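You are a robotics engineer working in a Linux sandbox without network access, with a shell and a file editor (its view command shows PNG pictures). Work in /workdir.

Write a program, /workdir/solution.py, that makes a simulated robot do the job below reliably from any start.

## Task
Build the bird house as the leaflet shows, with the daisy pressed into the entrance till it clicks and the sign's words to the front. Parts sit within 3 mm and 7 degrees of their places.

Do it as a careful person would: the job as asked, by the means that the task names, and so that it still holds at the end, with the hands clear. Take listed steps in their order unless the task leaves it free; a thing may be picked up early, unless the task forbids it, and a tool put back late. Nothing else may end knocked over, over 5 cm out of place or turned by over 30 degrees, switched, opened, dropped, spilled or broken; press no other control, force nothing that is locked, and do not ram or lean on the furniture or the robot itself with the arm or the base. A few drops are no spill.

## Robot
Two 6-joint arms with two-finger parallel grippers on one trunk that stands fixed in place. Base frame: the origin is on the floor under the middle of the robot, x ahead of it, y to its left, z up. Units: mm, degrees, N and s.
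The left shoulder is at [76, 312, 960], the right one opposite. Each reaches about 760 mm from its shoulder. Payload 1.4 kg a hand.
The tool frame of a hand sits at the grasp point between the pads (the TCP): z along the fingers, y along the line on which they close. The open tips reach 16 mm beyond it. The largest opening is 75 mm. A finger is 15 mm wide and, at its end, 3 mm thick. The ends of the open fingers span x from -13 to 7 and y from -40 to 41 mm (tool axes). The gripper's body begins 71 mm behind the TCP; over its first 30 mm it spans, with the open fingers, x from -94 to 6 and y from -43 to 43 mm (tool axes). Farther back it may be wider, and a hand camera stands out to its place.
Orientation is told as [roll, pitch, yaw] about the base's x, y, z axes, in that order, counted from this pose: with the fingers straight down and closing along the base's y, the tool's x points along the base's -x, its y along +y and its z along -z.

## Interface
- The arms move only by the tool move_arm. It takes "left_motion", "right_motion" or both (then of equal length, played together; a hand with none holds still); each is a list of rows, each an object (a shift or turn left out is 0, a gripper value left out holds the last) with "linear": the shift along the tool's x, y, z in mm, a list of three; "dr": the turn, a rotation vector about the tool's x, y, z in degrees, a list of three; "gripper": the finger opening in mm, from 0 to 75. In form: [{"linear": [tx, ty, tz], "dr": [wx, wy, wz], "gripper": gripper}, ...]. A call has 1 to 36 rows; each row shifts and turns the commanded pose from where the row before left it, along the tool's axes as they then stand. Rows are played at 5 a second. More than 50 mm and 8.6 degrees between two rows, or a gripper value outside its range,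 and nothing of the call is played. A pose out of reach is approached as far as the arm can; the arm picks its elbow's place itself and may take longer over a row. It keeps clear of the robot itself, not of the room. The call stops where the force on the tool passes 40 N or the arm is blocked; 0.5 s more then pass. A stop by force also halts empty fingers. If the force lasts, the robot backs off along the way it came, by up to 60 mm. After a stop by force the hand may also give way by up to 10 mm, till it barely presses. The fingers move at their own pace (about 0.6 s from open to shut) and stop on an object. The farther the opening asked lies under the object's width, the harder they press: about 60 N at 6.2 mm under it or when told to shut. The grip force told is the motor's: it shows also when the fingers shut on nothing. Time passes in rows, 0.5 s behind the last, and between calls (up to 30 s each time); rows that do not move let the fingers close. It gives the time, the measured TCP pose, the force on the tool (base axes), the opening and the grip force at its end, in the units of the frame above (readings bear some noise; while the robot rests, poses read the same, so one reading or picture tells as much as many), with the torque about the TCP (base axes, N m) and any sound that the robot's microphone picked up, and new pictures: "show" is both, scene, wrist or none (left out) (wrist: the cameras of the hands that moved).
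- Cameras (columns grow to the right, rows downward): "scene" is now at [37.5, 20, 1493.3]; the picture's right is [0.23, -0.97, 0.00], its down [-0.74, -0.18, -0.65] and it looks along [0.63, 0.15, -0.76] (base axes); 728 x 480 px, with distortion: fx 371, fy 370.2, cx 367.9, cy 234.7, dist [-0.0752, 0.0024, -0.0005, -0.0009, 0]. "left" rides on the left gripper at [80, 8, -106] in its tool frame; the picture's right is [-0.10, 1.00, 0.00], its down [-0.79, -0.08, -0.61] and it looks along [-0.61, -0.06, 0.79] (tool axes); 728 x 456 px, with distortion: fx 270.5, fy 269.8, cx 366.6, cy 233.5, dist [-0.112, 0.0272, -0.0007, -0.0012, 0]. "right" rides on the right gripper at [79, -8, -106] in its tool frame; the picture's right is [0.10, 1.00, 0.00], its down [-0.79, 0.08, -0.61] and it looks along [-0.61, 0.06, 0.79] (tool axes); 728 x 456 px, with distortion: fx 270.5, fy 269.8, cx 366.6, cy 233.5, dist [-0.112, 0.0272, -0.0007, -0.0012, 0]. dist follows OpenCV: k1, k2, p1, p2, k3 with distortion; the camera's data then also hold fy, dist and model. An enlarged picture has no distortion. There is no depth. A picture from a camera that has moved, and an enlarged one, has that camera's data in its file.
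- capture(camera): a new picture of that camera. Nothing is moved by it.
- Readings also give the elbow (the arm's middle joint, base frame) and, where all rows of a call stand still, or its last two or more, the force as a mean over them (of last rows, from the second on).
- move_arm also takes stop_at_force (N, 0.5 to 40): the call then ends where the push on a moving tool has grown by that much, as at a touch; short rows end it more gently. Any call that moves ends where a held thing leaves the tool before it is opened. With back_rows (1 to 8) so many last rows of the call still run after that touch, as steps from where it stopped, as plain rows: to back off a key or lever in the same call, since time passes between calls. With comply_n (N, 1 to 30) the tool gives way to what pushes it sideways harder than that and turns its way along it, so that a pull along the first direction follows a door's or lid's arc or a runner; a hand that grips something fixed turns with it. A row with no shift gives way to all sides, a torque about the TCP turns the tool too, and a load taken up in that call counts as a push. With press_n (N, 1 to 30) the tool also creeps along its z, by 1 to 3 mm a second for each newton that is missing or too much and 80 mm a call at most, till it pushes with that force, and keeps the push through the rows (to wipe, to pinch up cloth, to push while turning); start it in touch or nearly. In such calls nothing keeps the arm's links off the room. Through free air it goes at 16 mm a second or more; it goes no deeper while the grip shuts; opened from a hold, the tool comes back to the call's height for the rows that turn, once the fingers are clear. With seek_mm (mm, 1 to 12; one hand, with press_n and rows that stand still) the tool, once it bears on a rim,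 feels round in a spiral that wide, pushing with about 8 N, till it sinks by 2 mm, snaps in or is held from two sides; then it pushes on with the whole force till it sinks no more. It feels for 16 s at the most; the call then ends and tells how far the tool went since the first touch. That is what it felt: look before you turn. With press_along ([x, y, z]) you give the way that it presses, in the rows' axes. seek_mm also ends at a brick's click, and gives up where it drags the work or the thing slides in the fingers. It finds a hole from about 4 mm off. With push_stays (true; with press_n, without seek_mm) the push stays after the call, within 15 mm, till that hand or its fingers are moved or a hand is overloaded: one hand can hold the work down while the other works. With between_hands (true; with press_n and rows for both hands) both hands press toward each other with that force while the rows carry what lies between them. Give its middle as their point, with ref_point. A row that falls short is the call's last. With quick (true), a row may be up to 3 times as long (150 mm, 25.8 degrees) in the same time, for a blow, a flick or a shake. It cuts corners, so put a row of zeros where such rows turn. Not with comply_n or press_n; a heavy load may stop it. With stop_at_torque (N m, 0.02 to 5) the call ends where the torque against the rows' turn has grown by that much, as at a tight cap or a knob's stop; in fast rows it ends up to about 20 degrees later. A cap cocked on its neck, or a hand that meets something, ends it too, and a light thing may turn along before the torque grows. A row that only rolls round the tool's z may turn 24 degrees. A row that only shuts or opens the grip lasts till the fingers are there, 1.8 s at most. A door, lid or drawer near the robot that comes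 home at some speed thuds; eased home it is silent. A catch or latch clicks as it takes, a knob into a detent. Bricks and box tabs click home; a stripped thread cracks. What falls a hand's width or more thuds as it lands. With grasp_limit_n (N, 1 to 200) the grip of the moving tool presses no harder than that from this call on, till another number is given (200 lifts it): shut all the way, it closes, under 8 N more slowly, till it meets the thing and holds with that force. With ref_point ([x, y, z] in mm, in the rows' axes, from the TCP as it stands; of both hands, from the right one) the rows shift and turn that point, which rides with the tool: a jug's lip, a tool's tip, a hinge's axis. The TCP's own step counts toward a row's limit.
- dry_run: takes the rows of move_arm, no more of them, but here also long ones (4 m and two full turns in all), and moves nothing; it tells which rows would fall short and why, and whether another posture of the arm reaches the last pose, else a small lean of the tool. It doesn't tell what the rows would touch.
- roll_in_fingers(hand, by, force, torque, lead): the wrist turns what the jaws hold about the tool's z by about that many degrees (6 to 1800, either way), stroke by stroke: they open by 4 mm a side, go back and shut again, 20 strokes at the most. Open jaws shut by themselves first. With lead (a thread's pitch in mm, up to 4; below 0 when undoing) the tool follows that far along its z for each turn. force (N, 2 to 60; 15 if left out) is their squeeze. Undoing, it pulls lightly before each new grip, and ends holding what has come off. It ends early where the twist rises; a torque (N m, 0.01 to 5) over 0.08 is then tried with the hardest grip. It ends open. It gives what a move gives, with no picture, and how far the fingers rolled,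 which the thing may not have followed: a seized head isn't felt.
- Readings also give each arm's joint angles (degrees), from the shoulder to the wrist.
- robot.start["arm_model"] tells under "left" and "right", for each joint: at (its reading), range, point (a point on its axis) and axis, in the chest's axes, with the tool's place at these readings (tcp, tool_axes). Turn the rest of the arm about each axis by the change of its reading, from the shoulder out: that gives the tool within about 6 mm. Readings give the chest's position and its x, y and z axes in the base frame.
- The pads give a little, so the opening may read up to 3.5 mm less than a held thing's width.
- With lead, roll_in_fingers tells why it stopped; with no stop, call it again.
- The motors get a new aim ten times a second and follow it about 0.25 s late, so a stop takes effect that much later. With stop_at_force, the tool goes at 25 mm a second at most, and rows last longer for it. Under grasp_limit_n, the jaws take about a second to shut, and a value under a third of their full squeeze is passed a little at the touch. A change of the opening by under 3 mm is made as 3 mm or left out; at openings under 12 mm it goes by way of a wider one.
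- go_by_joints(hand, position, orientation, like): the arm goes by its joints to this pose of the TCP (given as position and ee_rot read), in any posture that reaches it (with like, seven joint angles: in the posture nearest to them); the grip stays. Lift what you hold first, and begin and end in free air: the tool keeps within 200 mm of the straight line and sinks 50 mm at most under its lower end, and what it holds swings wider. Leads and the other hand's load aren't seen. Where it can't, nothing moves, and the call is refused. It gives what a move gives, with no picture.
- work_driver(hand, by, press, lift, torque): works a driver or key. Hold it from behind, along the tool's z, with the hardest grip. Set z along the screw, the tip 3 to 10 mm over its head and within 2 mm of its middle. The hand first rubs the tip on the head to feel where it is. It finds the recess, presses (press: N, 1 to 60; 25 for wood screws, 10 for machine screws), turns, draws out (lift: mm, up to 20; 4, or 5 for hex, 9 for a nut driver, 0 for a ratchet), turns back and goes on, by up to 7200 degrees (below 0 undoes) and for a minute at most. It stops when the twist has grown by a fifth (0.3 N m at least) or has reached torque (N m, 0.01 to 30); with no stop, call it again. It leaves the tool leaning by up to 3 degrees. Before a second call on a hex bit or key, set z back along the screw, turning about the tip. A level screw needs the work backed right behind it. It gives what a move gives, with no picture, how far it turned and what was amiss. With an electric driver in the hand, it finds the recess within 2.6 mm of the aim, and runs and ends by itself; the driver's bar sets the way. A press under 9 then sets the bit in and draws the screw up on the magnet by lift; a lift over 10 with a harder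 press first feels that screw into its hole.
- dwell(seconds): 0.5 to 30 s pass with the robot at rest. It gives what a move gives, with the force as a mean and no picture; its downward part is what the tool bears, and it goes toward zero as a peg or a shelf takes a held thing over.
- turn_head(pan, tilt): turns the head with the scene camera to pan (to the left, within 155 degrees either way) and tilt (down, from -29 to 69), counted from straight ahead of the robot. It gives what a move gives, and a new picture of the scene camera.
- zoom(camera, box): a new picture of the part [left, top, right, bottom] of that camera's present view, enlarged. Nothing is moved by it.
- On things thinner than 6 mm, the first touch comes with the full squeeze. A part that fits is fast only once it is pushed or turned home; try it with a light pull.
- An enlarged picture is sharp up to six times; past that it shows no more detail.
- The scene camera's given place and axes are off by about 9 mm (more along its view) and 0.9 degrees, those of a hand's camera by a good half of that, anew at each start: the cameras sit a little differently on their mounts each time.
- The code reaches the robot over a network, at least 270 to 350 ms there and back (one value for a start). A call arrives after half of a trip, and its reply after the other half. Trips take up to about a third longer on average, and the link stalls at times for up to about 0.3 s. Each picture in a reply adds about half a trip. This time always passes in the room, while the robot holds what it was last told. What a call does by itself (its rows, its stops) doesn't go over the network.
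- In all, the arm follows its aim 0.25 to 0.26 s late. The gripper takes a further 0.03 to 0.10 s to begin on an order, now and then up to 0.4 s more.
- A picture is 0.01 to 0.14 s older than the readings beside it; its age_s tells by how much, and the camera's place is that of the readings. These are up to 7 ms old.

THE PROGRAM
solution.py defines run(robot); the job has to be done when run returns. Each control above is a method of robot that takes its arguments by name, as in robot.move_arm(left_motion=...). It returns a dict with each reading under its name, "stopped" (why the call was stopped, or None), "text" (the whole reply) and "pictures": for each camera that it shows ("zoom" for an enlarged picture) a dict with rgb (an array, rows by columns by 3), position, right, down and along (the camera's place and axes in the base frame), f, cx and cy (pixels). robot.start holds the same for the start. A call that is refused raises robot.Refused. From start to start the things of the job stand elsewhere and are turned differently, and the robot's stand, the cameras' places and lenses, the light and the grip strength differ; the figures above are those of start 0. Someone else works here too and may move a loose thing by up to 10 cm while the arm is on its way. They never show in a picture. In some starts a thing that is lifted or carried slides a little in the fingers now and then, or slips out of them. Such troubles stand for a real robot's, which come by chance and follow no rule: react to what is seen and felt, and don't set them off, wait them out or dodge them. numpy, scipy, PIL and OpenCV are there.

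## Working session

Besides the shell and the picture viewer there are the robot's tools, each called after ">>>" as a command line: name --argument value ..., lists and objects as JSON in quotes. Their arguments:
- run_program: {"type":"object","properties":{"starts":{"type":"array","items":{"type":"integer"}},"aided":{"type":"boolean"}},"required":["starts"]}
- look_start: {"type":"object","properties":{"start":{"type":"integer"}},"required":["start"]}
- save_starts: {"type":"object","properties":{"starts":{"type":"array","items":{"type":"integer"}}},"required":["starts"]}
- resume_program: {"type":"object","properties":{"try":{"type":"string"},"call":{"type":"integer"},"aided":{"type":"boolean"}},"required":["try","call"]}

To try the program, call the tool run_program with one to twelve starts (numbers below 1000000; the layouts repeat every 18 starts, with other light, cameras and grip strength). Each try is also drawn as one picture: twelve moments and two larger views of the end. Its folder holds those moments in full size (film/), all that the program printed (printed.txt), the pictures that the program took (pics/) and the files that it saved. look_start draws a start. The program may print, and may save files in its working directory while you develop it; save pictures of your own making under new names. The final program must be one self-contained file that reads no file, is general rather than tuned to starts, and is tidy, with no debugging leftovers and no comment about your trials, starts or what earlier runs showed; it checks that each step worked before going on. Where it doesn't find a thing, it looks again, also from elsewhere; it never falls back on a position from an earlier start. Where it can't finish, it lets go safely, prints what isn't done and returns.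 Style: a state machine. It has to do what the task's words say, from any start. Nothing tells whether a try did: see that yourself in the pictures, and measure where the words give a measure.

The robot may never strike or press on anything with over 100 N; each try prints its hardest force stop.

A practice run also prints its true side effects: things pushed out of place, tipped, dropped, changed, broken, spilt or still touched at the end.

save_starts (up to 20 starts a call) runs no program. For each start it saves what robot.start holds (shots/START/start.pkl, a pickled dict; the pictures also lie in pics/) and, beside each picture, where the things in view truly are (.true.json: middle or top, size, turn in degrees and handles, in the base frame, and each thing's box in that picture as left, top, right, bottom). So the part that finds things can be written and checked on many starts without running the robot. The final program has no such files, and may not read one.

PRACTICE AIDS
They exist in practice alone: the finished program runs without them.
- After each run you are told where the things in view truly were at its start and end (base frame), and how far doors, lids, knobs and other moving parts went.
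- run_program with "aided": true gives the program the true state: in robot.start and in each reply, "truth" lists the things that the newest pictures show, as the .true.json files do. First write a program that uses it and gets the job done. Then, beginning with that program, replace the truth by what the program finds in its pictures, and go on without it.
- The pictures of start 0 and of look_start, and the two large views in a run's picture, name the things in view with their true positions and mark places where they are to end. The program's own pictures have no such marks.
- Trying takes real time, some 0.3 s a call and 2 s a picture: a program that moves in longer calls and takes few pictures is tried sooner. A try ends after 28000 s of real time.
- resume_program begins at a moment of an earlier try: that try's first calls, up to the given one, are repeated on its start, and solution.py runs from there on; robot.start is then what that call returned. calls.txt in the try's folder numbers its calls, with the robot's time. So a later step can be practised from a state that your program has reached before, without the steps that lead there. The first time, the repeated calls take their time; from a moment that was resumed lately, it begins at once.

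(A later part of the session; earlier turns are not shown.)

```bash
cd /workdir && cp -r src bak/src_051 && cat src/a_geometry.py src/c_parts.py
```

```text
"""Builds the bird house of the leaflet with two arms.

The head's camera finds the plate, the two boards and the parts by fitting the edges of their shapes to its pictures.
Each hand learns its arm's errors from its own camera, and with that camera steers a held part onto its place.
The class Job at the end is the state machine:

    survey -> choose -> pick -> steady -> carry -> insert -> release -> check -> survey ... -> finish

Side states take the hands' bearings, turn the plate, search for a part, lift the loose roof, stow a held part and
set a part right. A Trouble in any state leads to recover and a new survey; too many in a row lead to give_up.
"""
import collections
import dataclasses
import functools
import itertools
import re

import cv2
import numpy as np
from scipy.spatial.transform import Rotation

X, Y, Z = np.eye(3)


class Trouble(Exception):
    """Something is not as it should be; the job goes on from a new look at the table."""


# ---------------------------------------------------------------- poses (4 x 4 matrices, mm and degrees)

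def frame(rotation=None, place=(0, 0, 0)):
    T = np.eye(4)
    if rotation is not None:
        T[:3, :3] = rotation
    T[:3, 3] = place
    return T


def shift(*v):
    return frame(None, np.ravel(v))


def turn(vector):
    """The pose that turns by a rotation vector."""
    return frame(cv2.Rodrigues(np.radians(np.asarray(vector, float)))[0])


def standing(x, y, z, yaw):
    return shift(x, y, z) @ turn(Z * yaw)


def inv(T):
    return frame(T[:3, :3].T, -T[:3, :3].T @ T[:3, 3])


def apply(T, points):
    return np.asarray(points, float) @ T[:3, :3].T + T[:3, 3]


def rotvec(T):
    return Rotation.from_matrix(T[:3, :3]).as_rotvec(degrees=True)


def yaw_of(T):
    return np.degrees(np.arctan2(T[1, 0], T[0, 0]))


def wrap(angle):
    return (angle + 180) % 360 - 180


def norm(v):
    return np.linalg.norm(v, axis=-1)


def unit(v):
    return v / np.maximum(norm(v), 1e-9)[..., None]


def nudge(six):
    """The pose of a small shift (first three) and turn (last three)."""
    return shift(six[:3]) @ turn(six[3:])


def offset(A, B):
    """The shift and turn from A to B, in A's axes."""
    D = inv(A) @ B
    return np.r_[D[:3, 3], rotvec(D)]


def between(A, B, share):
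    return A @ nudge(offset(A, B) * share)


def about(point, T):
    """The motion T, done about a point."""
    return shift(point) @ T @ shift(-np.asarray(point, float))


DOWN = frame(np.diag([-1.0, 1.0, -1.0]))


def tool_pose(place, yaw=0.0, tilt=0.0):
    """The fingers point down, tilted about their closing line toward the heading yaw."""
    return standing(*place, yaw) @ turn(-Y * tilt) @ DOWN


# ---------------------------------------------------------------- shapes

def rectangle(w, h, x=0.0, y=0.0):
    return np.array([(-1, -1), (1, -1), (1, 1), (-1, 1)]) * (w / 2, h / 2) + (x, y)


def oval(w, h, x=0.0, y=0.0, corners=32):
    a = np.arange(corners) * 2 * np.pi / corners
    return np.c_[np.cos(a) * w / 2 + x, np.sin(a) * h / 2 + y]


def ring(outer, inner):
    a, b = oval(outer, outer), oval(inner, inner)
    return np.r_[a, a[:1], b[:1], b[::-1]]


class Prism:
    """An outline (anticlockwise) drawn out along the z of its own pose; one with no depth is a flat mark."""

    def __init__(self, outline, low, high, pose=None, fillet=0.0):
        self.outline, self.low, self.high, self.fillet = np.asarray(outline, float), low, high, fillet
        self.pose = np.eye(4) if pose is None else pose
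        self.back = inv(self.pose)

    def moved(self, pose):
        return Prism(self.outline, self.low, self.high, pose @ self.pose, self.fillet)

    def edges(self):
        """Rows of start, end and the normals of the two faces that meet there."""
        a = self.outline
        b = np.roll(a, -1, 0)
        n = len(a)
        out = np.c_[unit((b - a)[:, ::-1] * (1, -1)), np.zeros(n)]
        up = np.tile(Z, (n, 1))
        a0, b0, a1, b1 = (np.c_[p, np.full(n, z)] for z in (self.low, self.high) for p in (a, b))
        rows = [(a1, b1, up, up)] if self.low == self.high else [
            (a1, b1, up, out), (a0, b0, -up, out), (a0, a1, out, np.roll(out, 1, 0))]
        rows = np.concatenate([np.stack(r, 1) for r in rows]) @ self.pose[:3, :3].T
        rows[:, :2] += self.pose[:3, 3]
        return rows

    def depth(self, points):
        """Roughly the distance of points from the surface, below 0 inside."""
        p = apply(self.back, points)
        a = self.outline
        e = np.roll(a, -1, 0) - a
        d = p[:, None, :2] - a
        t = np.clip((d * e).sum(2) / (e * e).sum(1), 0, 1)
        side = norm(d - t[..., None] * e).min(1) * np.where(self.holds(p[:, :2]), -1, 1)
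        end = np.maximum(self.low - p[:, 2], p[:, 2] - self.high)
        return np.hypot(np.maximum(side, 0), np.maximum(end, 0)) + np.minimum(np.maximum(side, end), 0)

    def holds(self, p):
        a, b = self.outline, np.roll(self.outline, -1, 0)
        spans = (a[:, 1] > p[:, 1:]) != (b[:, 1] > p[:, 1:])
        slope = (b[:, 0] - a[:, 0]) / (b[:, 1] - a[:, 1] + 1e-12)
        return (spans & (p[:, :1] < a[:, 0] + (p[:, 1:] - a[:, 1]) * slope)).sum(1) % 2 == 1

    def hides(self, eye, points):
        """Which points it hides from the eye."""
        eye, p = apply(self.back, eye), apply(self.back, points)
        ray = p - eye
        dz = np.where(np.abs(ray[:, 2]) < 1e-9, 1e-9, ray[:, 2])
        t = np.sort(np.c_[(self.low - eye[2]) / dz, (self.high - eye[2]) / dz], 1).clip(0, 1)
        near, far = (eye[:2] + ray[:, :2] * t[:, k:k + 1] for k in (0, 1))
        a = self.outline
        hit = (t[:, 1] > t[:, 0]) & (np.maximum(near, far) > a.min(0)).all(1)
        hit &= (np.minimum(near, far) < a.max(0)).all(1)
        if hit.any():
            near, way = near[hit], (far - near)[hit]
            e = np.roll(a, -1, 0) - a
            d = a - near[:, None]
            cross = way[:, :1] * e[:, 1] - way[:, 1:] * e[:, 0] + 1e-12
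            s = (d[..., 0] * e[:, 1] - d[..., 1] * e[:, 0]) / cross
            u = (d[..., 0] * way[:, 1:] - d[..., 1] * way[:, :1]) / cross
            hit[hit] = ((s >= 0) & (s <= 1) & (u >= 0) & (u <= 1)).any(1) | self.holds(near)
        return hit


def block(w, d, low, high, x=0.0, y=0.0):
    return Prism(rectangle(w, d, x, y), low, high)


UPRIGHT = turn(X * 90)


def slab(outline, thick, y=0.0, fillet=0.0):
    """An outline in x and z, with its thickness along y."""
    return Prism(outline, -y - thick / 2, -y + thick / 2, UPRIGHT, fillet)


def mark(outline, height, pose=None):
    return Prism(outline, height, height, pose)


class Shape:
    """A rigid thing: solid prisms and flat marks, with points spread along all its edges.

    A blunt or filleted edge shows only where it is part of the silhouette.
    """

    def __init__(self, solids, marks=(), spacing=3.0):
        self.solids, self.marks = list(solids), list(marks)
        rows = np.concatenate([p.edges() for p in self.solids + self.marks])
        fillet = np.concatenate([np.full(len(p.edges()), p.fillet) for p in self.solids + self.marks])
        lengths = norm(rows[:, 1] - rows[:, 0])
        bend = (rows[:, 2] * rows[:, 3]).sum(1)
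        rounded = ((bend > 0.75) | (fillet > 0)) & (bend < 0.999999)
        counts = np.maximum(np.where((lengths > 3.5) & (spacing < 4), 3, 1), np.round(lengths / spacing)).astype(int)
        edge = np.repeat(np.arange(len(rows)), counts)
        share = np.concatenate([(np.arange(n) + 0.5) / n for n in counts])
        a, b, n1, n2 = rows[edge].transpose(1, 0, 2)
        points = a + (b - a) * share[:, None]
        keep = np.ones(len(points), bool)
        for solid in self.solids:
            keep &= solid.depth(points + 0.05 * (n1 + n2)) > 0
        self.points, self.along = points[keep], unit(b - a)[keep]
        self.normals = np.stack([n1, n2], 1)[keep]
        self.share = (np.minimum(lengths / spacing, 1.5 * np.sqrt(lengths / spacing)) / counts)[edge][keep]
        self.rounded, self.fillet = rounded[edge][keep], fillet[edge][keep, None]
        self.cores = self.points - self.fillet * ((n1 + n2) / (1 + bend[edge, None]))[keep]
        self.middle = (self.points.min(0) + self.points.max(0)) / 2
        self.radius = norm(self.points - self.middle).max()

    def hides(self, pose, eye, points):
        back = inv(pose)
        eye, points = apply(back, eye), apply(back, points)
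        hidden = np.zeros(len(points), bool)
        ray = unit(points - eye)
        near = norm(np.cross(ray, self.middle - eye)) < self.radius + 1
        if near.any():
            hidden[near] = np.any([solid.hides(eye, points[near]) for solid in self.solids], 0)
        return hidden

    def distance(self, pose, points):
        points = apply(inv(pose), points)
        return np.min([solid.depth(points) for solid in self.solids], 0)


# ---------------------------------------------------------------- the kit
# Each part has x to its right and y to its back, and its origin where it bears on what carries it.

def mirrored(half):
    """A whole outline from its right half, which is listed from the bottom up."""
    return list(half) + [(-x, z) for x, z in half[::-1] if x]


def peg(width, thick, length):
    return slab(mirrored([(width / 2 - 0.8, -length), (width / 2, 2.5 - length), (width / 2, 0)]), thick)


def on_faces(outline, thick):
    return [mark(outline, side * thick / 2, UPRIGHT) for side in (-1, 1)]


POST_HOLES = [(42, 64), (-42, 64), (42, -20), (-42, -20)]
PLATE = Shape([block(200, 160, -16, 0)],
              [mark(rectangle(13, 13, x, y), 0) for x, y in POST_HOLES]
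              + [mark(rectangle(41, 5, x, -68), 0) for x in (-60, 60)] + [mark(rectangle(9, 5, -73.5, -46), 0)]
              + [mark(oval(24, 13, x, y, 20), 0) for x, y in ((2, -38), (-2, -54), (2, -70))])

POST_SIDE = np.array([(10, -10, 0), (10, -2.6, 0), (5.7, -2.6, 0), (5.7, 2.6, 0), (10, 2.6, 0)])
POST = Shape([Prism(np.concatenate([apply(turn(Z * 90 * k), POST_SIDE)[:, :2] for k in range(4)]), 0, 100),
              peg(12, 12, 11)], (), 2.5)
WALL = Shape([slab(mirrored([(34, 0), (35.5, 3), (35.5, 97), (34, 100)]), 4)], (), 2.5)
GABLE_OUTLINE = mirrored([(34, 0), (35.5, 3), (35.5, 119), (0, 154)])
GABLE = Shape([slab(GABLE_OUTLINE, 4)], (), 2.5)
ENTRANCE_HEIGHT = 84
ENTRANCE = Shape([slab(GABLE_OUTLINE, 4)],
                 [rim for size in (25, 28, 39) for rim in on_faces(oval(size, size, 0, ENTRANCE_HEIGHT), 4)], 2.5)
PICKET = np.array(mirrored([(5, 0), (5, 33), (0, 40)]))
FENCE = Shape([slab(PICKET + (x, 0), 5) for x in (-24, -8, 8, 24)]
              + [block(64, 4, low, low + 7) for low in (0, 20)] + [peg(40, 4, 11)], (), 1.5)
SIGN = Shape([peg(8, 4, 11.5), block(15, 11, 0, 4), block(12, 4, 4, 46), slab(oval(48, 32, 0, 60), 6)], (), 1.5)
BIRD = Shape([Prism(oval(4, 4, corners=16), -11.5, -10), Prism(oval(6, 6, corners=16), -10, 0),
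              Prism(oval(12, 12, corners=16), 0, 3.6, fillet=0.3), slab(oval(30, 22, 0, 13.9), 14, fillet=2),
              slab(oval(14, 14, 11.4, 26.7), 12, fillet=1.2),
              slab([(17.5, 24.1), (25.5, 26.5), (17.5, 29.3)], 4, fillet=0.3),
              slab([(-12.4, 12.9), (-7.4, 20.1), (-23.2, 31.3), (-28.3, 24.1)], 6, fillet=0.8)],
             on_faces(oval(2.4, 2.4, 12.9, 28.6, 8), 12), 1.2)
PETAL = oval(16, 12.4, 19.3, 0, 16)
DAISY = Shape([Prism(ring(24, 17), -9, 0), Prism(ring(30, 17), 0, 15)]
              + [Prism(PETAL, 0, 3, turn(Z * 45 * k)) for k in range(8)], (), 1.5)
ROOF_SLOPE = [(0, 0), (66, -66), (69.5, -62.5), (3.5, 3.5)]
ROOF = Shape([slab(ROOF_SLOPE, 120), slab([(-x, z) for x, z in ROOF_SLOPE[::-1]], 120), block(14, 122, 2, 26),
              block(12, 78, -17.5, -4)], [mark(rectangle(6.7, 6.7), 26)])

BOARD = Shape([block(280, 300, -6, 0)], (), 6)
TABLE_TOP, BOARD_TOP, PLATE_TOP = 750.0, 756.0, 766.0

# Colours, as the two contrasts of View.tones less those of the table.
LAWN, BROWN, GREEN, WHITE = (0.47, 0.17), (-0.39, 0.32), (0.2, 0.14), (0.03, -0.09)
PINK, BLUE, YELLOW = (-0.3, 0.0), (0.6, -0.5), (-0.22, 0.8)


@dataclasses.dataclass(eq=False)
class Grasp:
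    """The hand's pose in a part's frame, and the part's width between the fingers; low ones touch the table."""
    hand: np.ndarray
    width: float
    tilt: float = 0.0
    cost: float = 0.0
    low: bool = False

    def shortfall(self, sink):
        """How far short of home the part has to be let go, because the fingers would meet its guides."""
        tips = apply(self.hand, [(-6, 0, 16), (6, 0, 16)])[:, 2].min()
        return max(0.0, sink + 3 - tips) if self.width > 66 else 0.0


def grasps(point, closing, width, depth=6.0, cost=0.0, turns=(0, 180), tilts=range(-120, 121, 10)):
    """Ways for the hand to hold a point of a part, at many tilts; closing is the heading of the closing line."""
    return [Grasp(tool_pose(point, closing - 90 + flip, tilt) @ shift(0, 0, -depth), width, tilt, cost)
            for flip in turns for tilt in tilts]


def tip_grasps(point, width, thick, cost, turns=(0, 180), spare=1.7):
    """Ways to hold a lying part across its width with the fingers' corners, which stay so far above its lower face."""
    found = []
    for flip, side, slant in itertools.product(turns, (-1, 1), range(-50, 51, 10)):
        tilt, down = side * (90 - slant), apply(turn(Z * (flip - 90)), side * X)
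        hand = tool_pose(point, flip - 90, tilt) @ shift(side * 3.5 * np.sign(slant), 0, -13.5)
        lowest = ((apply(hand, [(-6, 0, 16), (6, 0, 16)]) - point) @ down).max()
        found.append(Grasp(shift(down * (thick / 2 - spare - lowest)) @ hand, width, tilt, cost, spare < 2))
    return found


def grasps_along(heights, width, thick, turns=(0, 180), spare=1.7):
    return [grasp for z in heights for grasp in tip_grasps((0, 0, z), width, thick, 5 + spare / 7, turns, spare)]


def grasps_across(spans, thick):
    """Ways to hold a lying part between pairs of points (x, z) of its outline."""
    found = []
    for a, b in spans:
        (x, z), (wide, high) = np.add(a, b) / 2, np.subtract(b, a)
        span = shift(x, 0, z) @ turn(Y * np.degrees(np.arctan2(-high, wide)))
        found += [dataclasses.replace(grasp, hand=span @ grasp.hand)
                  for grasp in tip_grasps((0, 0, 0), np.hypot(wide, high), thick, 5)]
    return found


def ranked(holds, tilt, leeway=30):
    """The grasps, with a cost for straying from a tilt, best first."""
    return sorted((dataclasses.replace(g, cost=g.cost + (abs(g.tilt - tilt) / leeway) ** 1.5) for g in holds),
                  key=lambda g: g.cost)


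def hull(*solids):
    return Shape(solids, (), 9)


def lying(height, middle, sides=(90, -90)):
    """A part's poses on its faces, about the point of the table under its middle."""
    return [shift(0, 0, height) @ turn(X * side) @ shift(0, 0, -middle) for side in sides]


class Kind:
    """A kind of part.

    shape, solid: its look and its rough solid. patch: the piece of it that has the colour.
    twins: in how many turns about its z it is the same. rests: its poses on a flat top.
    mouth: its points that first meet its place, sink mm before it is home. slack: how far these may be off in x and y.
    wobble: how far it may sit off its place (mm and degrees). push: the most force with which it is put in.
    holds: its grasps. tilt: the hand's tilt that suits it best. rolls: whether it may roll between the fingers.
    rough: more grasps, by which it can be got out of an awkward spot where it lies.
    """

    def __init__(self, name, shape, solid, colour, twins, rests, mouth, sink, slack, wobble, holds, tilt=25,
                 patch=None, rolls=False, push=8, rough=()):
        self.rolls, self.push, self.rough = rolls, push, list(rough)
        self.name, self.shape, self.solid, self.colour, self.rests = name, shape, solid, colour, rests
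        self.mouth, self.sink, self.slack, self.wobble = np.array(mouth, float), sink, np.array(slack), wobble
        self.twins = [turn(Z * 360 * k / twins) for k in range(twins)]
        self.grasps = ranked(holds, tilt)
        self.balls = np.c_[solid.points, np.zeros(len(solid.points))]
        self.patch = solid if patch is None else hull(*shape.solids[patch])


PEG_WOBBLE, PANEL_WOBBLE = (0.5, 0.5, 0.5, 1, 1, 3), (0.8, 0.6, 0.5, 1, 0.8, 1)
PANEL_MOUTH = [(-34, 0, 0), (34, 0, 0)]
GABLE_SOLID = hull(slab(mirrored([(35.5, 0), (35.5, 119), (0, 154)]), 4))


def gable_grasps(turns):
    return (grasps((0, 0, 112), 0, 71, 9, 0, turns) + grasps((0, 0, 126), 90, 4, 6, 4, turns)
            + grasps((0, 0, 112), 90, 4, 6, 4.2, turns) + tip_grasps((0, 0, 112), 71, 4, 4, turns))


A_POST = Kind("post", POST, hull(block(20, 20, 0, 100), block(12, 12, -11, 0)), WHITE, 4,
              lying(10, 50, (90,)) + [shift(0, 0, 11)], [(0, 0, -11)], 11, (0.5, 0.5), PEG_WOBBLE,
              grasps((0, 0, 80), 90, 20, 3, turns=(0,)) + grasps((0, 0, 80), 90, 20, 11, 2, (0,)),
              rough=[g for spare in (4, 14) for g in grasps_along(range(8, 95, 14), 20, 20, (0,), spare)])
A_WALL = Kind("side wall", WALL, hull(block(71, 4, 0, 100)), GREEN, 2,
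              lying(2, 50, (90,)), PANEL_MOUTH, 100, (1.3, 0.45), PANEL_WOBBLE,
              grasps((0, 0, 90), 0, 71, 9, 0, (0,), range(-60, 61, 5)) + grasps((0, 0, 82), 90, 4, 6, 4, (0,))
              + grasps((0, 0, 89), 90, 4, 6, 4.4, (0,)) + grasps((-12, 0, 87), 90, 4, 6, 4.8)
              + tip_grasps((0, 0, 85), 71, 4, 4, (0,)), push=4, rough=grasps_along(range(10, 95, 14), 71, 4, (0,)))
A_GABLE = Kind("plain gable", GABLE, GABLE_SOLID, GREEN, 2,
               lying(2, 70, (90,)), PANEL_MOUTH, 100, (1.3, 0.45), PANEL_WOBBLE, gable_grasps((0,)), push=4,
               rough=grasps_along(range(10, 110, 14), 71, 4, (0,)))
AN_ENTRANCE = Kind("entrance gable", ENTRANCE, GABLE_SOLID, GREEN, 1,
                   lying(2, 70), PANEL_MOUTH, 100, (1.3, 0.45), PANEL_WOBBLE, gable_grasps((0, 180)), push=4,
                   rough=grasps_along(range(10, 110, 14), 71, 4))
A_DAISY = Kind("daisy", DAISY, hull(Prism(oval(24, 24, corners=8), -9, 0), Prism(oval(55, 55, corners=12), 0, 2),
                                    Prism(oval(30, 30, corners=24), 0, 15)), YELLOW, 8,
               [shift(0, 0, 9), shift(0, 0, 15) @ turn(X * 180)], [(0, 0, -9)], 9, (0.5, 0.5), PEG_WOBBLE,
               [g for closing in (0, 15, 30) for g in grasps((0, 0, 9.7), closing, 30, 12, turns=(0,))], 0,
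               slice(1, 2), True)
A_SIGN = Kind("sign", SIGN, hull(block(8, 4, -11.5, 0), block(15, 11, 0, 4), block(12, 4, 4, 46),
                                 slab(oval(48, 32, 0, 60, 12), 6)), PINK, 1,
              lying(4.3, 35), [(0, 0, -11.5)], 11.5, (0.7, 0.4), PEG_WOBBLE,
              grasps((0, 0, 60), 90, 6, 6, 1) + grasps((-12, 0, 63), 90, 6, 6, 1.2) + grasps((0, 0, 60), 0, 48, 5)
              + tip_grasps((0, 0, 60), 48, 6, 4), patch=slice(3, 4), rough=grasps_along((16, 30), 12, 7))
A_FENCE = Kind("fence", FENCE, hull(block(64, 5, 0, 27), block(58, 5, 27, 40), block(40, 4, -11, 0)), WHITE, 2,
               lying(2.5, 15, (90,)), [(-19, 0, -11), (19, 0, -11)], 11, (0.7, 0.4), (0.5, 0.5, 0.5, 2, 0.5, 1),
               grasps((0, 0, 24), 90, 5, 6, 0.5, (0,)) + grasps((0, 0, 23.5), 0, 64, 7, 0, (0,), range(-60, 61, 5))
               + [g for x in (12, 22) for g in grasps((x, 0, 26), 90, 5, 8, 0.5 + x / 40)]
               + tip_grasps((0, 0, 23.5), 64, 5, 4, (0,)), rough=grasps_along((3.5,), 64, 5, (0,)))
A_ROOF = Kind("roof", ROOF, hull(*ROOF.solids), WHITE, 2,
              [shift(0, 0, 66)], [(0, -39, -17.5), (0, 39, -17.5)], 17.5, (2.0, 0.7), (1, 1, 1, 1.5, 2, 1.5),
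              grasps((0, 0, 13), 0, 14, 11, turns=(0,)), push=0)
A_BIRD = Kind("bird", BIRD, hull(block(6, 6, -11, 0), block(12, 12, 0, 4), slab(oval(30, 21, 0, 14, 8), 14),
                                 block(14, 12, 20, 34, 12), block(53, 6, 22, 30, -1)), BLUE, 1,
              [shift(0, 0, 11.5)] + lying(7, 14), [(0, 0, -11.5)], 11.5, (0.5, 0.5), (0.5, 0.5, 0.5, 2, 2, 4),
              grasps((0, 0, 15), 90, 14, 8) + grasps((0, 0, 17), 90, 14, 8, 0.5, tilts=(-55, -45, -35, 35, 45, 55))
              + grasps((-1.2, 0, 25.5), 0, 53, 7, 1.0) + tip_grasps((-1.2, 0, 25.5), 53, 14, 2),
              patch=slice(3, 7), rolls=True, push=0,
              rough=grasps_across([((-3.5, -10.5), (26.5, 26)), ((1, -12), (11.5, 33.7)), ((0.5, -12), (-23.2, 31.3)),
                                   ((13.3, 8.8), (-26.5, 27))], 14))
PANELS = (A_WALL, A_GABLE, AN_ENTRANCE)
CROWN = (A_ROOF, A_BIRD)  # these sway along the ridge with the loose gables that carry them

# Grasps of parts that are built in: to steady the gable, and to set the roof or a post right.
STEADYING = ranked(grasps((0, 0, 131), 90, 4), 70, 15)
RIGHTING = {A_ROOF: ranked(grasps((0, -38, 15), 0, 14, 11), 25), A_POST: A_POST.grasps}

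# The leaflet's steps: each part, its place on the plate, and the earlier steps whose parts guide it there.
Step = collections.namedtuple("Step", "kind slot guides")
STEPS = [Step(A_POST, shift(x, y, 0), ()) for x, y in POST_HOLES] + [
    Step(A_WALL, standing(42, 22, 0, 90), (2, 0)), Step(A_WALL, standing(-42, 22, 0, 90), (3, 1)),
    Step(A_GABLE, shift(0, 64, 0), (1, 0)), Step(AN_ENTRANCE, shift(0, -20, 0), (3, 2)),
    Step(A_DAISY, shift(0, -22, ENTRANCE_HEIGHT) @ UPRIGHT, (7,)), Step(A_SIGN, shift(-73.5, -46, 0), ()),
    Step(A_FENCE, shift(-60, -68, 0), ()), Step(A_FENCE, shift(60, -68, 0), ()),
    Step(A_ROOF, shift(0, 22, 154), (7, 6)), Step(A_BIRD, shift(0, 22, 180), (12,))]
ROOF_STEP = 12

# The holders on the two boards: the part that each carries, its place, its hole's width and depth, and its height.
HOLDERS = {"left": [(A_POST, (x, -110, 12), (13, 13, 12)) for x in (105, 35, -35, -105)]
           + [(A_WALL, (x, -20, 0), (73, 5, 20)) for x in (65, -65)]
           + [(A_GABLE, (-65, 90, 0), (73, 5, 20)), (AN_ENTRANCE, (65, 90, 0), (73, 5, 20))],
           "right": [(A_SIGN, (95, -30, 12), (9, 5, 12)), (A_BIRD, (100, 85, 12), (6.4, 6.4, 12))]
           + [(A_FENCE, (x, -110, 12), (41, 5, 12)) for x in (-85, 15)]}


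def holder(place, size):
    (x, y, _), (w, d, h) = place, size
    return Shape([block(w + 12, d + 12, 0, h, x, y)],
                 [mark(rectangle(w, d, x, y), h), mark(rectangle(w + 12.2, d + 12.2, x, y), 0.1)], 1.5)


def board(holders):
    shapes = [holder(place, size) for _, place, size in holders]
    return Shape(BOARD.solids + [shape.solids[0] for shape in shapes], sum((shape.marks for shape in shapes), []), 5)


BOARDS = {side: board(holders) for side, holders in HOLDERS.items()}
```

```bash
cd /workdir && cat src/d_arm.py src/e_plan.py | cut -c1-125 | head -c 29500
```

```text
# ---------------------------------------------------------------- arms

JOINTS = [0, 1, 3, 4, 5, 6]
STIFFNESS = np.array([80, 80, 80, 15, 10, 10])  # N m per radian
FINEST = 5.0  # pixels per mm, beyond which no picture is enlarged
STAND_CORNER = np.array([142, 423, 894])
BODY_BALLS = np.array([(x, y, z, 11) for x in np.linspace(-87, -1, 6) for y in np.linspace(-36, 36, 5)
                       for z in (-68, -94)]
                      + [(-44, 0, -120, 50), (-44, 0, -160, 55), (90, 0, -118, 28), (60, 0, -122, 16),
                         (30, 0, -125, 16)])


def placed(balls, poses):
    """Balls (x, y, z, radius) at each of several poses."""
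    poses = np.array(poses).reshape(-1, 4, 4)
    centres = balls[:, :3] @ poses[:, :3, :3].swapaxes(1, 2) + poses[:, None, :3, 3]
    return np.concatenate([centres, np.broadcast_to(balls[:, 3:], centres.shape[:2] + (1,))], 2)


def with_forearm(balls, tools, points):
    """A hand's balls and those of its forearm, for tool poses and the joints' points that go with them."""
    share = np.linspace(0, 1, 5)[:, None]
    forearm = points[:, 2:3] * (1 - share) + points[:, 3:4] * share
    return np.concatenate([placed(balls, tools), np.concatenate([forearm, np.full((len(tools), 5, 1), 52)], 2)], 1)


class Chain:
    """The joints of one arm."""

    def __init__(self, model, chest):
        self.rest = np.array(model["at"])[JOINTS]
        self.range = np.array(model["range"])[JOINTS]
        self.points = np.array(model["point"])[JOINTS] + chest
        self.axes = unit(np.array(model["axis"])[JOINTS])
        self.tool = frame(Rotation.from_matrix(np.array(model["tool_axes"]).T).as_matrix(), model["tcp"] + chest)
        self.skews = np.array([np.cross(np.eye(3), axis) for axis in self.axes])
        self.squares = self.skews @ self.skews

    def forward(self, joints):
        """Tool poses, and the joints' points and axes, for rows of joint angles."""
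        angles = np.radians(joints - self.rest)[..., None, None]
        turns = np.eye(3) + np.sin(angles) * self.skews + (1 - np.cos(angles)) * self.squares
        links = np.tile(np.eye(4), (len(joints), 6, 1, 1))
        links[..., :3, :3] = turns
        links[..., :3, 3] = self.points - np.einsum("njab,jb->nja", turns, self.points)
        for k in range(1, 6):
            links[:, k] = links[:, k - 1] @ links[:, k]
        points = np.einsum("njab,jb->nja", links[..., :3, :3], self.points) + links[..., :3, 3]
        return links[:, 5] @ self.tool, points, np.einsum("njab,jb->nja", links[..., :3, :3], self.axes)

    def solve(self, poses):
        """Joint angles for tool poses, and how far each misses its pose."""
        poses = np.array(poses).reshape(-1, 4, 4)
        side = self.axes[0, 2]
        away = poses[:, :3, 3] - self.points[0]
        heading = np.degrees(np.arctan2(away[:, 1], away[:, 0]))
        twist = wrap(np.degrees(np.arctan2(-poses[:, 0, 1], poses[:, 1, 1])) - heading)
        joints = np.tile([0.0, 50.0, 75.0, 35.0, 90.0, 0.0], (len(poses), 1))
        joints[:, 0], joints[:, 5] = side * heading, -side * twist
        for _ in range(16):
            tools, points, axes = self.forward(joints)
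            miss = np.c_[poses[:, :3, 3] - tools[:, :3, 3],
                         200 * Rotation.from_matrix(poses[:, :3, :3] @ tools[:, :3, :3].swapaxes(1, 2)).as_rotvec()]
            if norm(miss).max() < 0.05:
                break
            slopes = np.concatenate([np.cross(axes, tools[:, None, :3, 3] - points), 200 * axes], 2)
            step = np.degrees(np.linalg.solve(slopes @ slopes.swapaxes(1, 2) + 40 * np.eye(6),
                                              slopes @ miss[..., None]))[..., 0]
            joints += step * np.minimum(1, 25 / (np.abs(step).max(1, keepdims=True) + 1e-9))
        return joints, norm(miss)

    def ends(self, joints):
        """The upper ends of the joints' ways; the wrist's comes earlier the farther the upper arm leans out."""
        return self.range[:, 1] - joints[..., 1:2].clip(0) * (0, 0, 0, 0.19, 0, 0)

    def room(self, joints):
        """What is left to the ends of the joints' ways, to the stretched arm and to the robot's own stand."""
        balls = with_forearm(BODY_BALLS, *self.forward(joints)[:2])
        to_stand = norm((np.abs(balls[..., :3]) - STAND_CORNER).clip(0)) - balls[..., 3] - 10
        return np.c_[joints - self.range[:, 0], self.ends(joints) - joints, (joints[:, 2] - 15) / 2, to_stand].min(1)

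    def raised(self, joints, lift, fold):
        """A higher posture, and with fold one that is nearer to the shoulder."""
        joints = joints + (0, -lift - fold, fold, lift, 0, 0)
        return joints.clip(self.range[:, 0] + 5, self.ends(joints) - 5)


SIDEWAYS = frame(np.array([Y, Z, X]).T)
FINGER_FACE = np.array([(0.6, 14.7), (2.55, 14.7), (7.7, -12.7), (22.15, -46.5), (0.6, -46.5)])
FINGER_MARKS = {side: Shape([], [mark(FINGER_FACE * (side, 1), 6.0, SIDEWAYS)], 1.0) for side in (-1, 1)}
FINGER_PROFILE = np.array([(-0.7, 17), (3.5, 17), (9, -12), (24.5, -47), (26, -62), (1, -62)])
FINGER_BLADE = np.array([(7, 17), (-7, 17), (-52, -33), (-88, -55), (-88, -62), (7, -62)])
FINGERS = {side: Shape([Prism(FINGER_PROFILE * (side, 1), -6, 7, SIDEWAYS), slab(FINGER_BLADE, 4, 1.5 * side)], (), 50)
           for side in (-1, 1)}
PALM = Shape([block(102, 90, -90, -59, -43)], (), 50)


def finger_rim(points):
    return (points[:, 2] > -45) & ((np.abs(points[:, 1]) > 1) | (points[:, 2] > 14.6))


class Arm:
    """One arm with its hand and camera. It learns where the hand truly is from what that camera sees.

    The unknowns are six joint offsets, six joint gains, a shift of the shoulder and a shift and turn of the tool.
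    """

    SPREAD = np.r_[1.3, 1, 1, 3, 3, 3, [0.5] * 6, 12, 12, 4, [2.5] * 3, [0.4] * 3]
    NOISE = np.r_[[0.9] * 3, [0.18] * 3]

    def __init__(self, link, name):
        start = link.robot.start
        self.link, self.name, self.side = link, name, 1 if name == "left" else -1
        self.chain = Chain(start["arm_model"][name], np.array(start["chest position"]))
        self.shoulder = self.chain.points[0]
        self.lens = View(start["pictures"][name])
        self.mount = inv(self.read) @ self.lens.pose
        self.errors, self.covariance = np.zeros(len(self.SPREAD)), np.diag(self.SPREAD ** 2)
        self.aim = self.read

    def reading(self, key):
        return self.link.latest[f"{self.name}_{key}"]

    @property
    def read(self):
        angles = Rotation.from_euler("xyz", self.reading("ee_rot"), degrees=True)
        return frame(angles.as_matrix(), self.reading("position")) @ DOWN

    @property
    def joints(self):
        return np.array(self.reading("joint angles"))[JOINTS]

    @property
    def gap(self):
        return self.reading("finger_gap")

    @property
    def force(self):
        return np.array(self.reading("force"))

    @property
    def pose(self):
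        return self.model(self.read, self.joints, self.errors)

    @property
    def lag(self):
        """Where the aim lies, seen from the hand."""
        return inv(self.read) @ self.aim

    def bent(self, joints, errors):
        return joints + errors[:6] + errors[6:12] * (joints - (0, 40, 70, 50, 90, 0)) / 50

    def model(self, read, joints, errors):
        plain, true = self.chain.forward(np.array([joints, self.bent(joints, errors)]))[0]
        return shift(errors[12:15]) @ true @ inv(plain) @ read @ nudge(errors[15:])

    def forward(self, joints):
        """True tool poses, and the joints' points and axes, for rows of joint readings."""
        tools, points, axes = self.chain.forward(self.bent(joints, self.errors))
        return shift(self.errors[12:15]) @ tools @ nudge(self.errors[15:]), points + self.errors[12:15], axes

    def solve(self, goals):
        """Joint readings for true poses, and for each the room that the arm has left there."""
        joints, miss = self.chain.solve(shift(-self.errors[12:15]) @ np.array(goals) @ inv(nudge(self.errors[15:])))
        joints = 2 * joints - self.bent(joints, self.errors)
        return joints, np.where(miss < 1, self.chain.room(joints), -20 - miss)

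    def reads_for(self, goals):
        """The readings at which the hand is truly at the goals."""
        joints = self.solve(goals)[0]
        return [read @ inv(self.model(read, q, self.errors)) @ goal
                for goal, q, read in zip(goals, joints, self.chain.forward(joints)[0])]

    def strain(self, force):
        """The lead of the aim at which the soft joints exert a force and no twist."""
        joints = self.joints
        tools, points, axes = self.forward(joints[None])
        levers = (tools[0, :3, 3] - points[0]) / 1000
        bend = np.degrees(np.cross(axes[0], levers) @ force / STIFFNESS)
        here, there = self.chain.forward(np.array([joints, joints + bend]))[0]
        return inv(here) @ there

    def learn(self, pose, doubt):
        """Takes in that the hand has been seen at this pose; the doubt scales the noise of that sighting."""
        read, joints = self.read, self.joints
        for _ in range(2):
            guess = self.model(read, joints, self.errors)
            slopes = np.array([offset(guess, self.model(read, joints, self.errors + step)) / 0.1
                               for step in np.eye(len(self.errors)) * 0.1]).T
            spread = slopes @ self.covariance @ slopes.T + np.diag(2 * (doubt * self.NOISE) ** 2)
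            gain = self.covariance @ slopes.T @ np.linalg.inv(spread)
            self.errors = self.errors + gain @ offset(guess, pose)
            self.covariance = self.covariance - gain @ slopes @ self.covariance
        self.covariance += np.diag((0.02 * self.SPREAD) ** 2)

    def cover(self, pose):
        """What of the hand, at a pose, may hide things from a camera."""
        return [(FINGERS[s], pose @ shift(0, s * self.gap / 2, 0)) for s in (-1, 1)] + [(PALM, pose)]

    def sees(self, pose, points):
        """Which points lie in the camera's view while the hand is at a pose."""
        return self.lens.inside(self.lens.pixels(apply(inv(pose @ self.mount), points)), 14)

    def picture(self, points=None, margin=12):
        """A picture, placed in the tool's frame; enlarged so that it holds the points (in that frame) if given."""
        if points is None:
            view = self.link.capture(self.name)
        else:
            view = self.link.enlarge(self.name, self.lens, apply(inv(self.mount), points), margin)
        view.pose = self.mount
        return view

    def calibrate(self):
        """Finds where the camera sits on the hand, from the outline of the fingers at two openings."""
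        items, given = [], self.mount
        for opening in (20, 75):
            self.grip(opening)
            view = self.picture([(6, y, z) for y in (-45, 45) for z in (16, -30)])
            items += [(view, FINGER_MARKS[s], lambda v, at=shift(0, s * self.gap / 2, 0):
                       given @ inv(nudge(v)) @ inv(given) @ at, (), finger_rim) for s in (-1, 1)]
        fit = Fit(items, [5, 5, 8, 0.4, 0.4, 0.4])
        fit.search(grid((11, 0.6), (11, 0.6), (18, 1.5), None, None, None), 2.4).refine((12, 8, 5, 3, 2, 2))
        if fit.support > 0.5:
            self.mount = given @ nudge(fit.value)
        return fit.support > 0.5

    def rows(self, reads, speed):
        """Rows that take the aim through poses, starting and ending gently."""
        poses = [self.aim] + list(reads)
        lengths = [max(norm(d[:3]) / speed, norm(d[3:]) / min(7.5, speed / 3.5), 1e-6)
                   for d in map(offset, poses[:-1], poses[1:])]
        counts = np.maximum(1, np.ceil(lengths)).astype(int)
        steps = []
        for k, count in enumerate(counts):
            marks = list(np.arange(1, count + 1) / count)
            if k == 0 and lengths[k] > 0.9:
                marks.insert(0, 0.35 / count)
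            if k == len(counts) - 1 and lengths[k] > 0.9:
                marks.insert(-1, 1 - 0.3 / count)
            steps += [between(poses[k], poses[k + 1], share) for share in marks]
        return steps

    def motion(self, steps):
        return [{"linear": d[:3].tolist(), "dr": d[3:].tolist()} for d in map(offset, [self.aim] + steps, steps)]

    def play(self, steps, opening=None, **options):
        """Takes the aim through these poses, one to a row where it can. Tells whether nothing stopped it."""
        steps = [between(a, b, (k + 1) / count) for a, b in zip([self.aim] + steps, steps)
                 for count in [1 + int(max(norm(offset(a, b).reshape(2, 3)) / (48, 8.3)))] for k in range(count)]
        for first in range(0, len(steps), 36):
            part = steps[first:first + 36]
            rows = self.motion(part)
            if opening is not None:
                rows[0]["gripper"] = float(opening)
            reply = self.link.call("move_arm", **{f"{self.name}_motion": rows}, **options)
            cut = reply["stopped"] is not None or "out of reach" in reply["text"]
            self.aim = self.read if cut else part[-1]
            if cut:
                return False
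        return True

    def grip(self, opening, **options):
        self.play([self.aim], opening, **options)

    def go(self, *goals, speed=30, lag=np.eye(4), **options):
        """Moves through true poses, allowing for a lag."""
        return self.play(self.rows([read @ lag for read in self.reads_for(goals)], speed), **options)

    def settle(self, goal, within=1.0):
        """Corrects the aim until the hand is at the goal, but does not force it there. Gives what it misses by."""
        wanted, first = self.reads_for([goal])[0], self.aim
        for _ in range(5):
            miss = offset(self.read, wanted)
            aim = self.aim @ nudge(miss * (1.0 if norm(miss[:3]) > 3 else 0.75))
            if norm(miss.reshape(2, 3)).max() < within or norm((aim - first)[:3, 3]) > 9:
                break
            self.play(self.rows([aim], 10))
        return norm((self.read - wanted)[:3, 3])


class Link:
    """The line to the robot; it keeps the latest readings."""

    def __init__(self, robot):
        self.robot, self.latest = robot, dict(robot.start)

    def call(self, control, **arguments):
        try:
            reply = getattr(self.robot, control)(**arguments)
        except self.robot.Refused as refusal:
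            raise Trouble(f"the robot refused a call ({refusal})") from refusal
        if "left_position" in reply:
            self.latest = reply
        return reply

    def capture(self, camera):
        return View(self.call("capture", camera=camera)["pictures"][camera])

    def enlarge(self, camera, lens, points, margin):
        """An enlarged picture that holds the points, which are given in the camera's axes."""
        pixels = lens.pixels(points)
        size = np.array([lens.width, lens.height])
        low, high = (pixels.min(0) - margin).clip(0, size), (pixels.max(0) + margin).clip(0, size)
        finest = lens.focal[0] / max(np.median(points[:, 2]), 100) / FINEST
        half = size * max(((high - low) / size).max(), 1 / 6, finest) / 2
        if half[0] > 0.42 * size[0]:
            return self.capture(camera)
        middle = ((low + high) / 2).clip(half, size - half)
        box = [int(round(v)) for v in (*(middle - half), *(middle + half))]
        return View(self.call("zoom", camera=camera, box=box)["pictures"]["zoom"])


# ---------------------------------------------------------------- planning clear moves

def finger_balls():
    """Small balls (x, y, z, radius) over both faces of the finger that closes from +y."""
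    rows = []
    for z in (16, 12, 7, 1, -6, -14, -23, -33, -45, -57):
        back = np.interp(z, (-55, -33, 16), (-88, -52, -6))
        thick = np.interp(z, (-60, -46, -12, 16), (24, 22, 7.7, 2.5))
        margin = np.interp(z, (-50, 16), (3, 1))
        for x in np.linspace(back, 6, 3 + int((6 - back) / 14)):
            rows += [(x, 0, z, 1), (x, thick, z, margin)]
    return np.array(rows)


FINGER_BALLS = finger_balls()
TABLE = hull(block(2000, 2400, 700, TABLE_TOP, 800)), np.eye(4)
STAND = hull(block(*2 * STAND_CORNER[:2], 600, STAND_CORNER[2]))
# The leaflet on its stand, the nail lamp and the plants, from the middle between the two boards.
CUSHION = np.sign(oval(2, 2, corners=16)) * np.abs(oval(2, 2, corners=16)) ** 0.5
SCENERY = hull(Prism([(190, TABLE_TOP), (420, TABLE_TOP), (300, 1040)], -220, 230, UPRIGHT),
               Prism(CUSHION * (93, 106) + (146, -578), TABLE_TOP, 795),
               Prism(CUSHION * (83, 90) + (148, -578), 795, 843),
               block(400, 900, TABLE_TOP, 1050, 540, -700))


def hand_balls(opening):
    finger = FINGER_BALLS + (0, opening / 2, 0, 0)
    return np.concatenate([finger, finger * (1, -1, 1, 1), BODY_BALLS])


def arm_balls(arm, joints, balls):
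    """The hand's balls and those of the forearm, for rows of joint readings."""
    return with_forearm(balls, *arm.forward(np.reshape(joints, (-1, 6)))[:2])


class Room:
    """What stands in the way: shapes at their poses, and the balls of the other arm."""

    FAR = 36.0

    def __init__(self, things, balls=None):
        self.solids, self.balls = [(solid, inv(pose)) for shape, pose in things for solid in shape.solids], balls

    def gap(self, balls):
        """For each row of balls the least distance to anything."""
        flat = balls.reshape(-1, 4)
        gap = np.full(len(flat), self.FAR)
        reach = flat[:, 3:] + self.FAR
        for solid, back in self.solids:
            p = apply(solid.back @ back, flat[:, :3])
            near = (p + reach > (*solid.outline.min(0), solid.low)) & (p - reach < (*solid.outline.max(0), solid.high))
            near = np.flatnonzero(near.all(1))
            if len(near):
                gap[near] = np.minimum(gap[near], solid.depth(apply(back, flat[near, :3])) - flat[near, 3])
        if self.balls is not None:
            for ball in self.balls:
                gap = np.minimum(gap, norm(flat[:, :3] - ball[:3]) - flat[:, 3] - ball[3])
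        return gap.reshape(balls.shape[:-1]).min(-1)


def route(arm, goal, room, balls, margin):
    """True poses that lead the hand clear to the goal, by way of raised postures where needed; or None."""
    (end,), (slack,) = arm.solve([goal])
    ends = np.array([arm.joints, end])
    end_gaps, end_places = room.gap(arm_balls(arm, ends, balls)), arm.forward(ends)[0][:, :3, 3]
    if slack < margin / 6 or end_gaps[1] < -4:
        return None
    legs, least_slack = {}, min(arm.chain.room(ends).min(), 2) - 1

    def leg(a, b):
        if (a, b) not in legs:
            steps = int(np.abs(np.subtract(a, b) * (3, 3, 2, 1.5, 1.5, 1)).max() / 7) + 2
            joints = np.linspace(a, b, steps)
            away = norm(arm.forward(joints)[0][:, None, :3, 3] - end_places)
            needed = np.minimum(margin, (end_gaps - 1.5 + 0.15 * away).min(1))
            free = arm.chain.room(joints).min() > least_slack
            legs[a, b] = joints[1:] if free and (room.gap(arm_balls(arm, joints, balls)) >= needed).all() else None
        return legs[a, b]

    def climbs(joints):
        """Chains of postures that lead up from one, straight at first or not, each with its cost."""
        (lifted,), (room_left,) = arm.solve(shift(0, 0, 50) @ arm.forward(joints[None])[0])
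        for cost, chain in [(0, [joints]), (12, [joints, lifted])][:1 + (room_left > 2)]:
            yield cost, list(map(tuple, chain))
            for lift, fold in itertools.product((4, 9, 15, 24, 35), (0, 18)):
                yield cost + lift + fold, list(map(tuple, chain + [arm.chain.raised(chain[-1], lift, fold)]))

    for _, stations in sorted((a + b, up + down[::-1]) for (a, up), (b, down) in itertools.product(*map(climbs, ends))):
        pairs = list(zip(stations, stations[1:]))
        if all(leg(*pair) is not None for pair in sorted(pairs, key=lambda pair: norm(np.subtract(*pair)))):
            return [pose for pair in pairs for pose in arm.forward(leg(*pair))[0]][:-1] + [goal]
    return None


Way = collections.namedtuple("Way", "cost part back")
Plan = collections.namedtuple("Plan", "cost arm grasp pick place goal")
PICK_PLAY, PLACE_PLAY, RISE, HOVER = 14, 8, 35, 18


def opening_for(grasp, play):
    return min(75, grasp.width + play)


def backs(hand, length=45.0):
    """The shifts by which an open hand may leave a part: along its fingers, more upward, or straight up."""
    return [unit(up * Z - hand[:3, 2]) * length for up in (0, 1.5, 50)]


def shows_mouth(arm, kind, grasp):
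    """Whether the hand's camera sees the mouth of a part that is held so, and what is beyond it."""
    return arm.sees(grasp.hand, kind.mouth).all() and arm.sees(grasp.hand, kind.mouth - 20 * Z).any()


@functools.cache
def usable_grasps(arm, kind, rough=False):
    """The grasps at which the open hand is clear of the part itself; but for the rough ones, those to put it in by."""
    own = Room([(kind.solid, np.eye(4))])
    chosen = kind.grasps + kind.rough if rough else [g for g in kind.grasps if shows_mouth(arm, kind, g)]
    return [g for g in chosen if own.gap(placed(hand_balls(opening_for(g, PICK_PLAY)), g.hand))[0] > 0]


def screened(arm, kind, grasp, part, room):
    """Whether things hide the mouth of a part at this pose from the camera of the hand that holds it."""
    eye = (part @ grasp.hand @ arm.mount)[:3, 3]
    lines = [np.linspace((*point, 4), (*eye, 4), 24)[2:] for point in apply(part, kind.mouth)]
    return (room.gap(np.array(lines)) < 0).all()


def ways(arm, kind, chosen, pose, out, room, play, twins=None, sink=0):
    """For each chosen grasp that works with the part at this pose, its best Way.

    The shift out frees the part. With sink, the part is to be put in that deep there.
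    """
    options = [(grasp, pose @ twin) for grasp in chosen for twin in twins or kind.twins
               if (pose @ twin @ grasp.hand)[2, 2] < 0.4]
    if not options:
        return {}
    hands = np.array([shift(0, 0, 2 * grasp.low) @ part @ shift(0, 0, grasp.shortfall(sink)) @ grasp.hand
                      for grasp, part in options])
    joints, slack = arm.solve(hands)
    clear = (slack > 3) & (room.gap(arm_balls(arm, joints, BODY_BALLS)) > 0.5)
    options, hands = list(itertools.compress(options, clear)), hands[clear]
    if not options:
        return {}
    stations = np.array([[hand] + [shift(out * share) @ part @ grasp.hand for share in (0.5, 1)]
                         + [shift(back * share) @ hand for back in backs(hand) for share in (0.3, 0.6, 1)]
                         for (grasp, part), hand in zip(options, hands)])
    joints, slack = arm.solve(stations.reshape(-1, 4, 4))
    found = {}
    for (grasp, part), hand, joints, slack in zip(options, hands, joints.reshape(-1, 12, 6), slack.reshape(-1, 12)):
        if slack[:3].min() < 3:
            continue
        balls = arm_balls(arm, joints, hand_balls(opening_for(grasp, play)))
        gap = room.gap(balls)
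        gap[3:][Room([(kind.solid, part)]).gap(balls[3:]) <= 0] = 0
        blind = 3 if sink and screened(arm, kind, grasp, part @ shift(0, 0, sink + 4), room) else 0
        stretched = max(0, 45 - joints[:3, 2].min()) / 15 if sink else 0
        for n, back in enumerate(backs(hand)):
            used = [0, 1, 2, 3 + 3 * n, 4 + 3 * n, 5 + 3 * n]
            if slack[used].min() > 3 and gap[used].min() > 0.5:
                cost = 8 / slack[used].min() + 4 / (1 + gap[used].min()) + 0.3 * abs(n - (grasp.width > 66))
                cost += blind + stretched
                if grasp not in found or cost < found[grasp].cost:
                    found[grasp] = Way(cost, part, back)
    return found


def pick_ways(arm, part, chosen, room):
    """The ways in which the arm can take a part; of a part that it holds, the one in which it has it."""
    if part.held:
        return {arm.present_grasp(): Way(0, None, None)} if arm.part is part else {}
    return ways(arm, part.kind, chosen, part.pose, part.out, room, PICK_PLAY)


def place_ways(arm, kind, chosen, goal, room, play=PLACE_PLAY):
    """For a part that is in the hand already it has to do if some of its mouth is in view."""
    chosen = [grasp for grasp in chosen if not goal.sink or shows_mouth(arm, kind, grasp)
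              or arm.part and arm.sees(grasp.hand, kind.mouth).any()]
    return ways(arm, kind, chosen, goal.pose, goal.out, room, play, sink=goal.sink)


def best_plan(arm, picks, places, goal):
    return min((Plan(grasp.cost + picks[grasp].cost + places[grasp].cost + goal.cost, arm, grasp, picks[grasp],
                     places[grasp], goal) for grasp in picks if grasp in places), key=cost_of, default=None)


def cost_of(option):
    return np.inf if option is None else option.cost


def direct_plan(arms, part, goal, room):
    """The best way to take a part to its goal with one grasp; or None."""
    best = None
    for arm in arms:
        usable = usable_grasps(arm, part.kind)
        for first in range(0, 1 if part.held else len(usable), 16):
            if cost_of(best) < usable[first].cost + goal.cost + 1:
                break
            picks = pick_ways(arm, part, usable[first:first + 16], room)
            best = min(best, best_plan(arm, picks, place_ways(arm, part.kind, picks, goal, room), goal), key=cost_of)
    return best


def detour_plan(arms, part, goal, stops, room):
    """The first leg of a way to the goal on which the part is put down and taken anew, once or twice; or None."""
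    def at(place, play):
        return {arm: place_ways(arm, part.kind, usable_grasps(arm, part.kind), place, room, play) for arm in arms}

    def leg(picks, places, end):
        return min((best_plan(arm, picks[arm], places[arm], end) for arm in arms), key=cost_of)

    picks = {arm: pick_ways(arm, part, usable_grasps(arm, part.kind, True), room) for arm in arms}
    at_goal = at(goal, PLACE_PLAY)
    if not any(picks.values()) or not any(at_goal.values()):
        return None
    at_stops = [at(stop, PICK_PLAY) for stop in stops]
    firsts = [leg(picks, {arm: place_ways(arm, part.kind, picks[arm], stop, room) for arm in arms}, stop)
              for stop in stops]
    onward = [cost_of(leg(found, at_goal, goal)) for found in at_stops]
    totals = np.add(list(map(cost_of, firsts)), onward)
    if not np.isfinite(totals).any():
        totals = np.array([first.cost + min([cost_of(leg(found, other, stop)) + cost for stop, other, cost
                                             in zip(stops, at_stops, onward) if cost < np.inf], default=np.inf)
                           if first else np.inf for first, found in zip(firsts, at_stops)])
    return firsts[totals.argmin()]._replace(cost=totals.min()) if np.isfinite(totals).any() else None
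```

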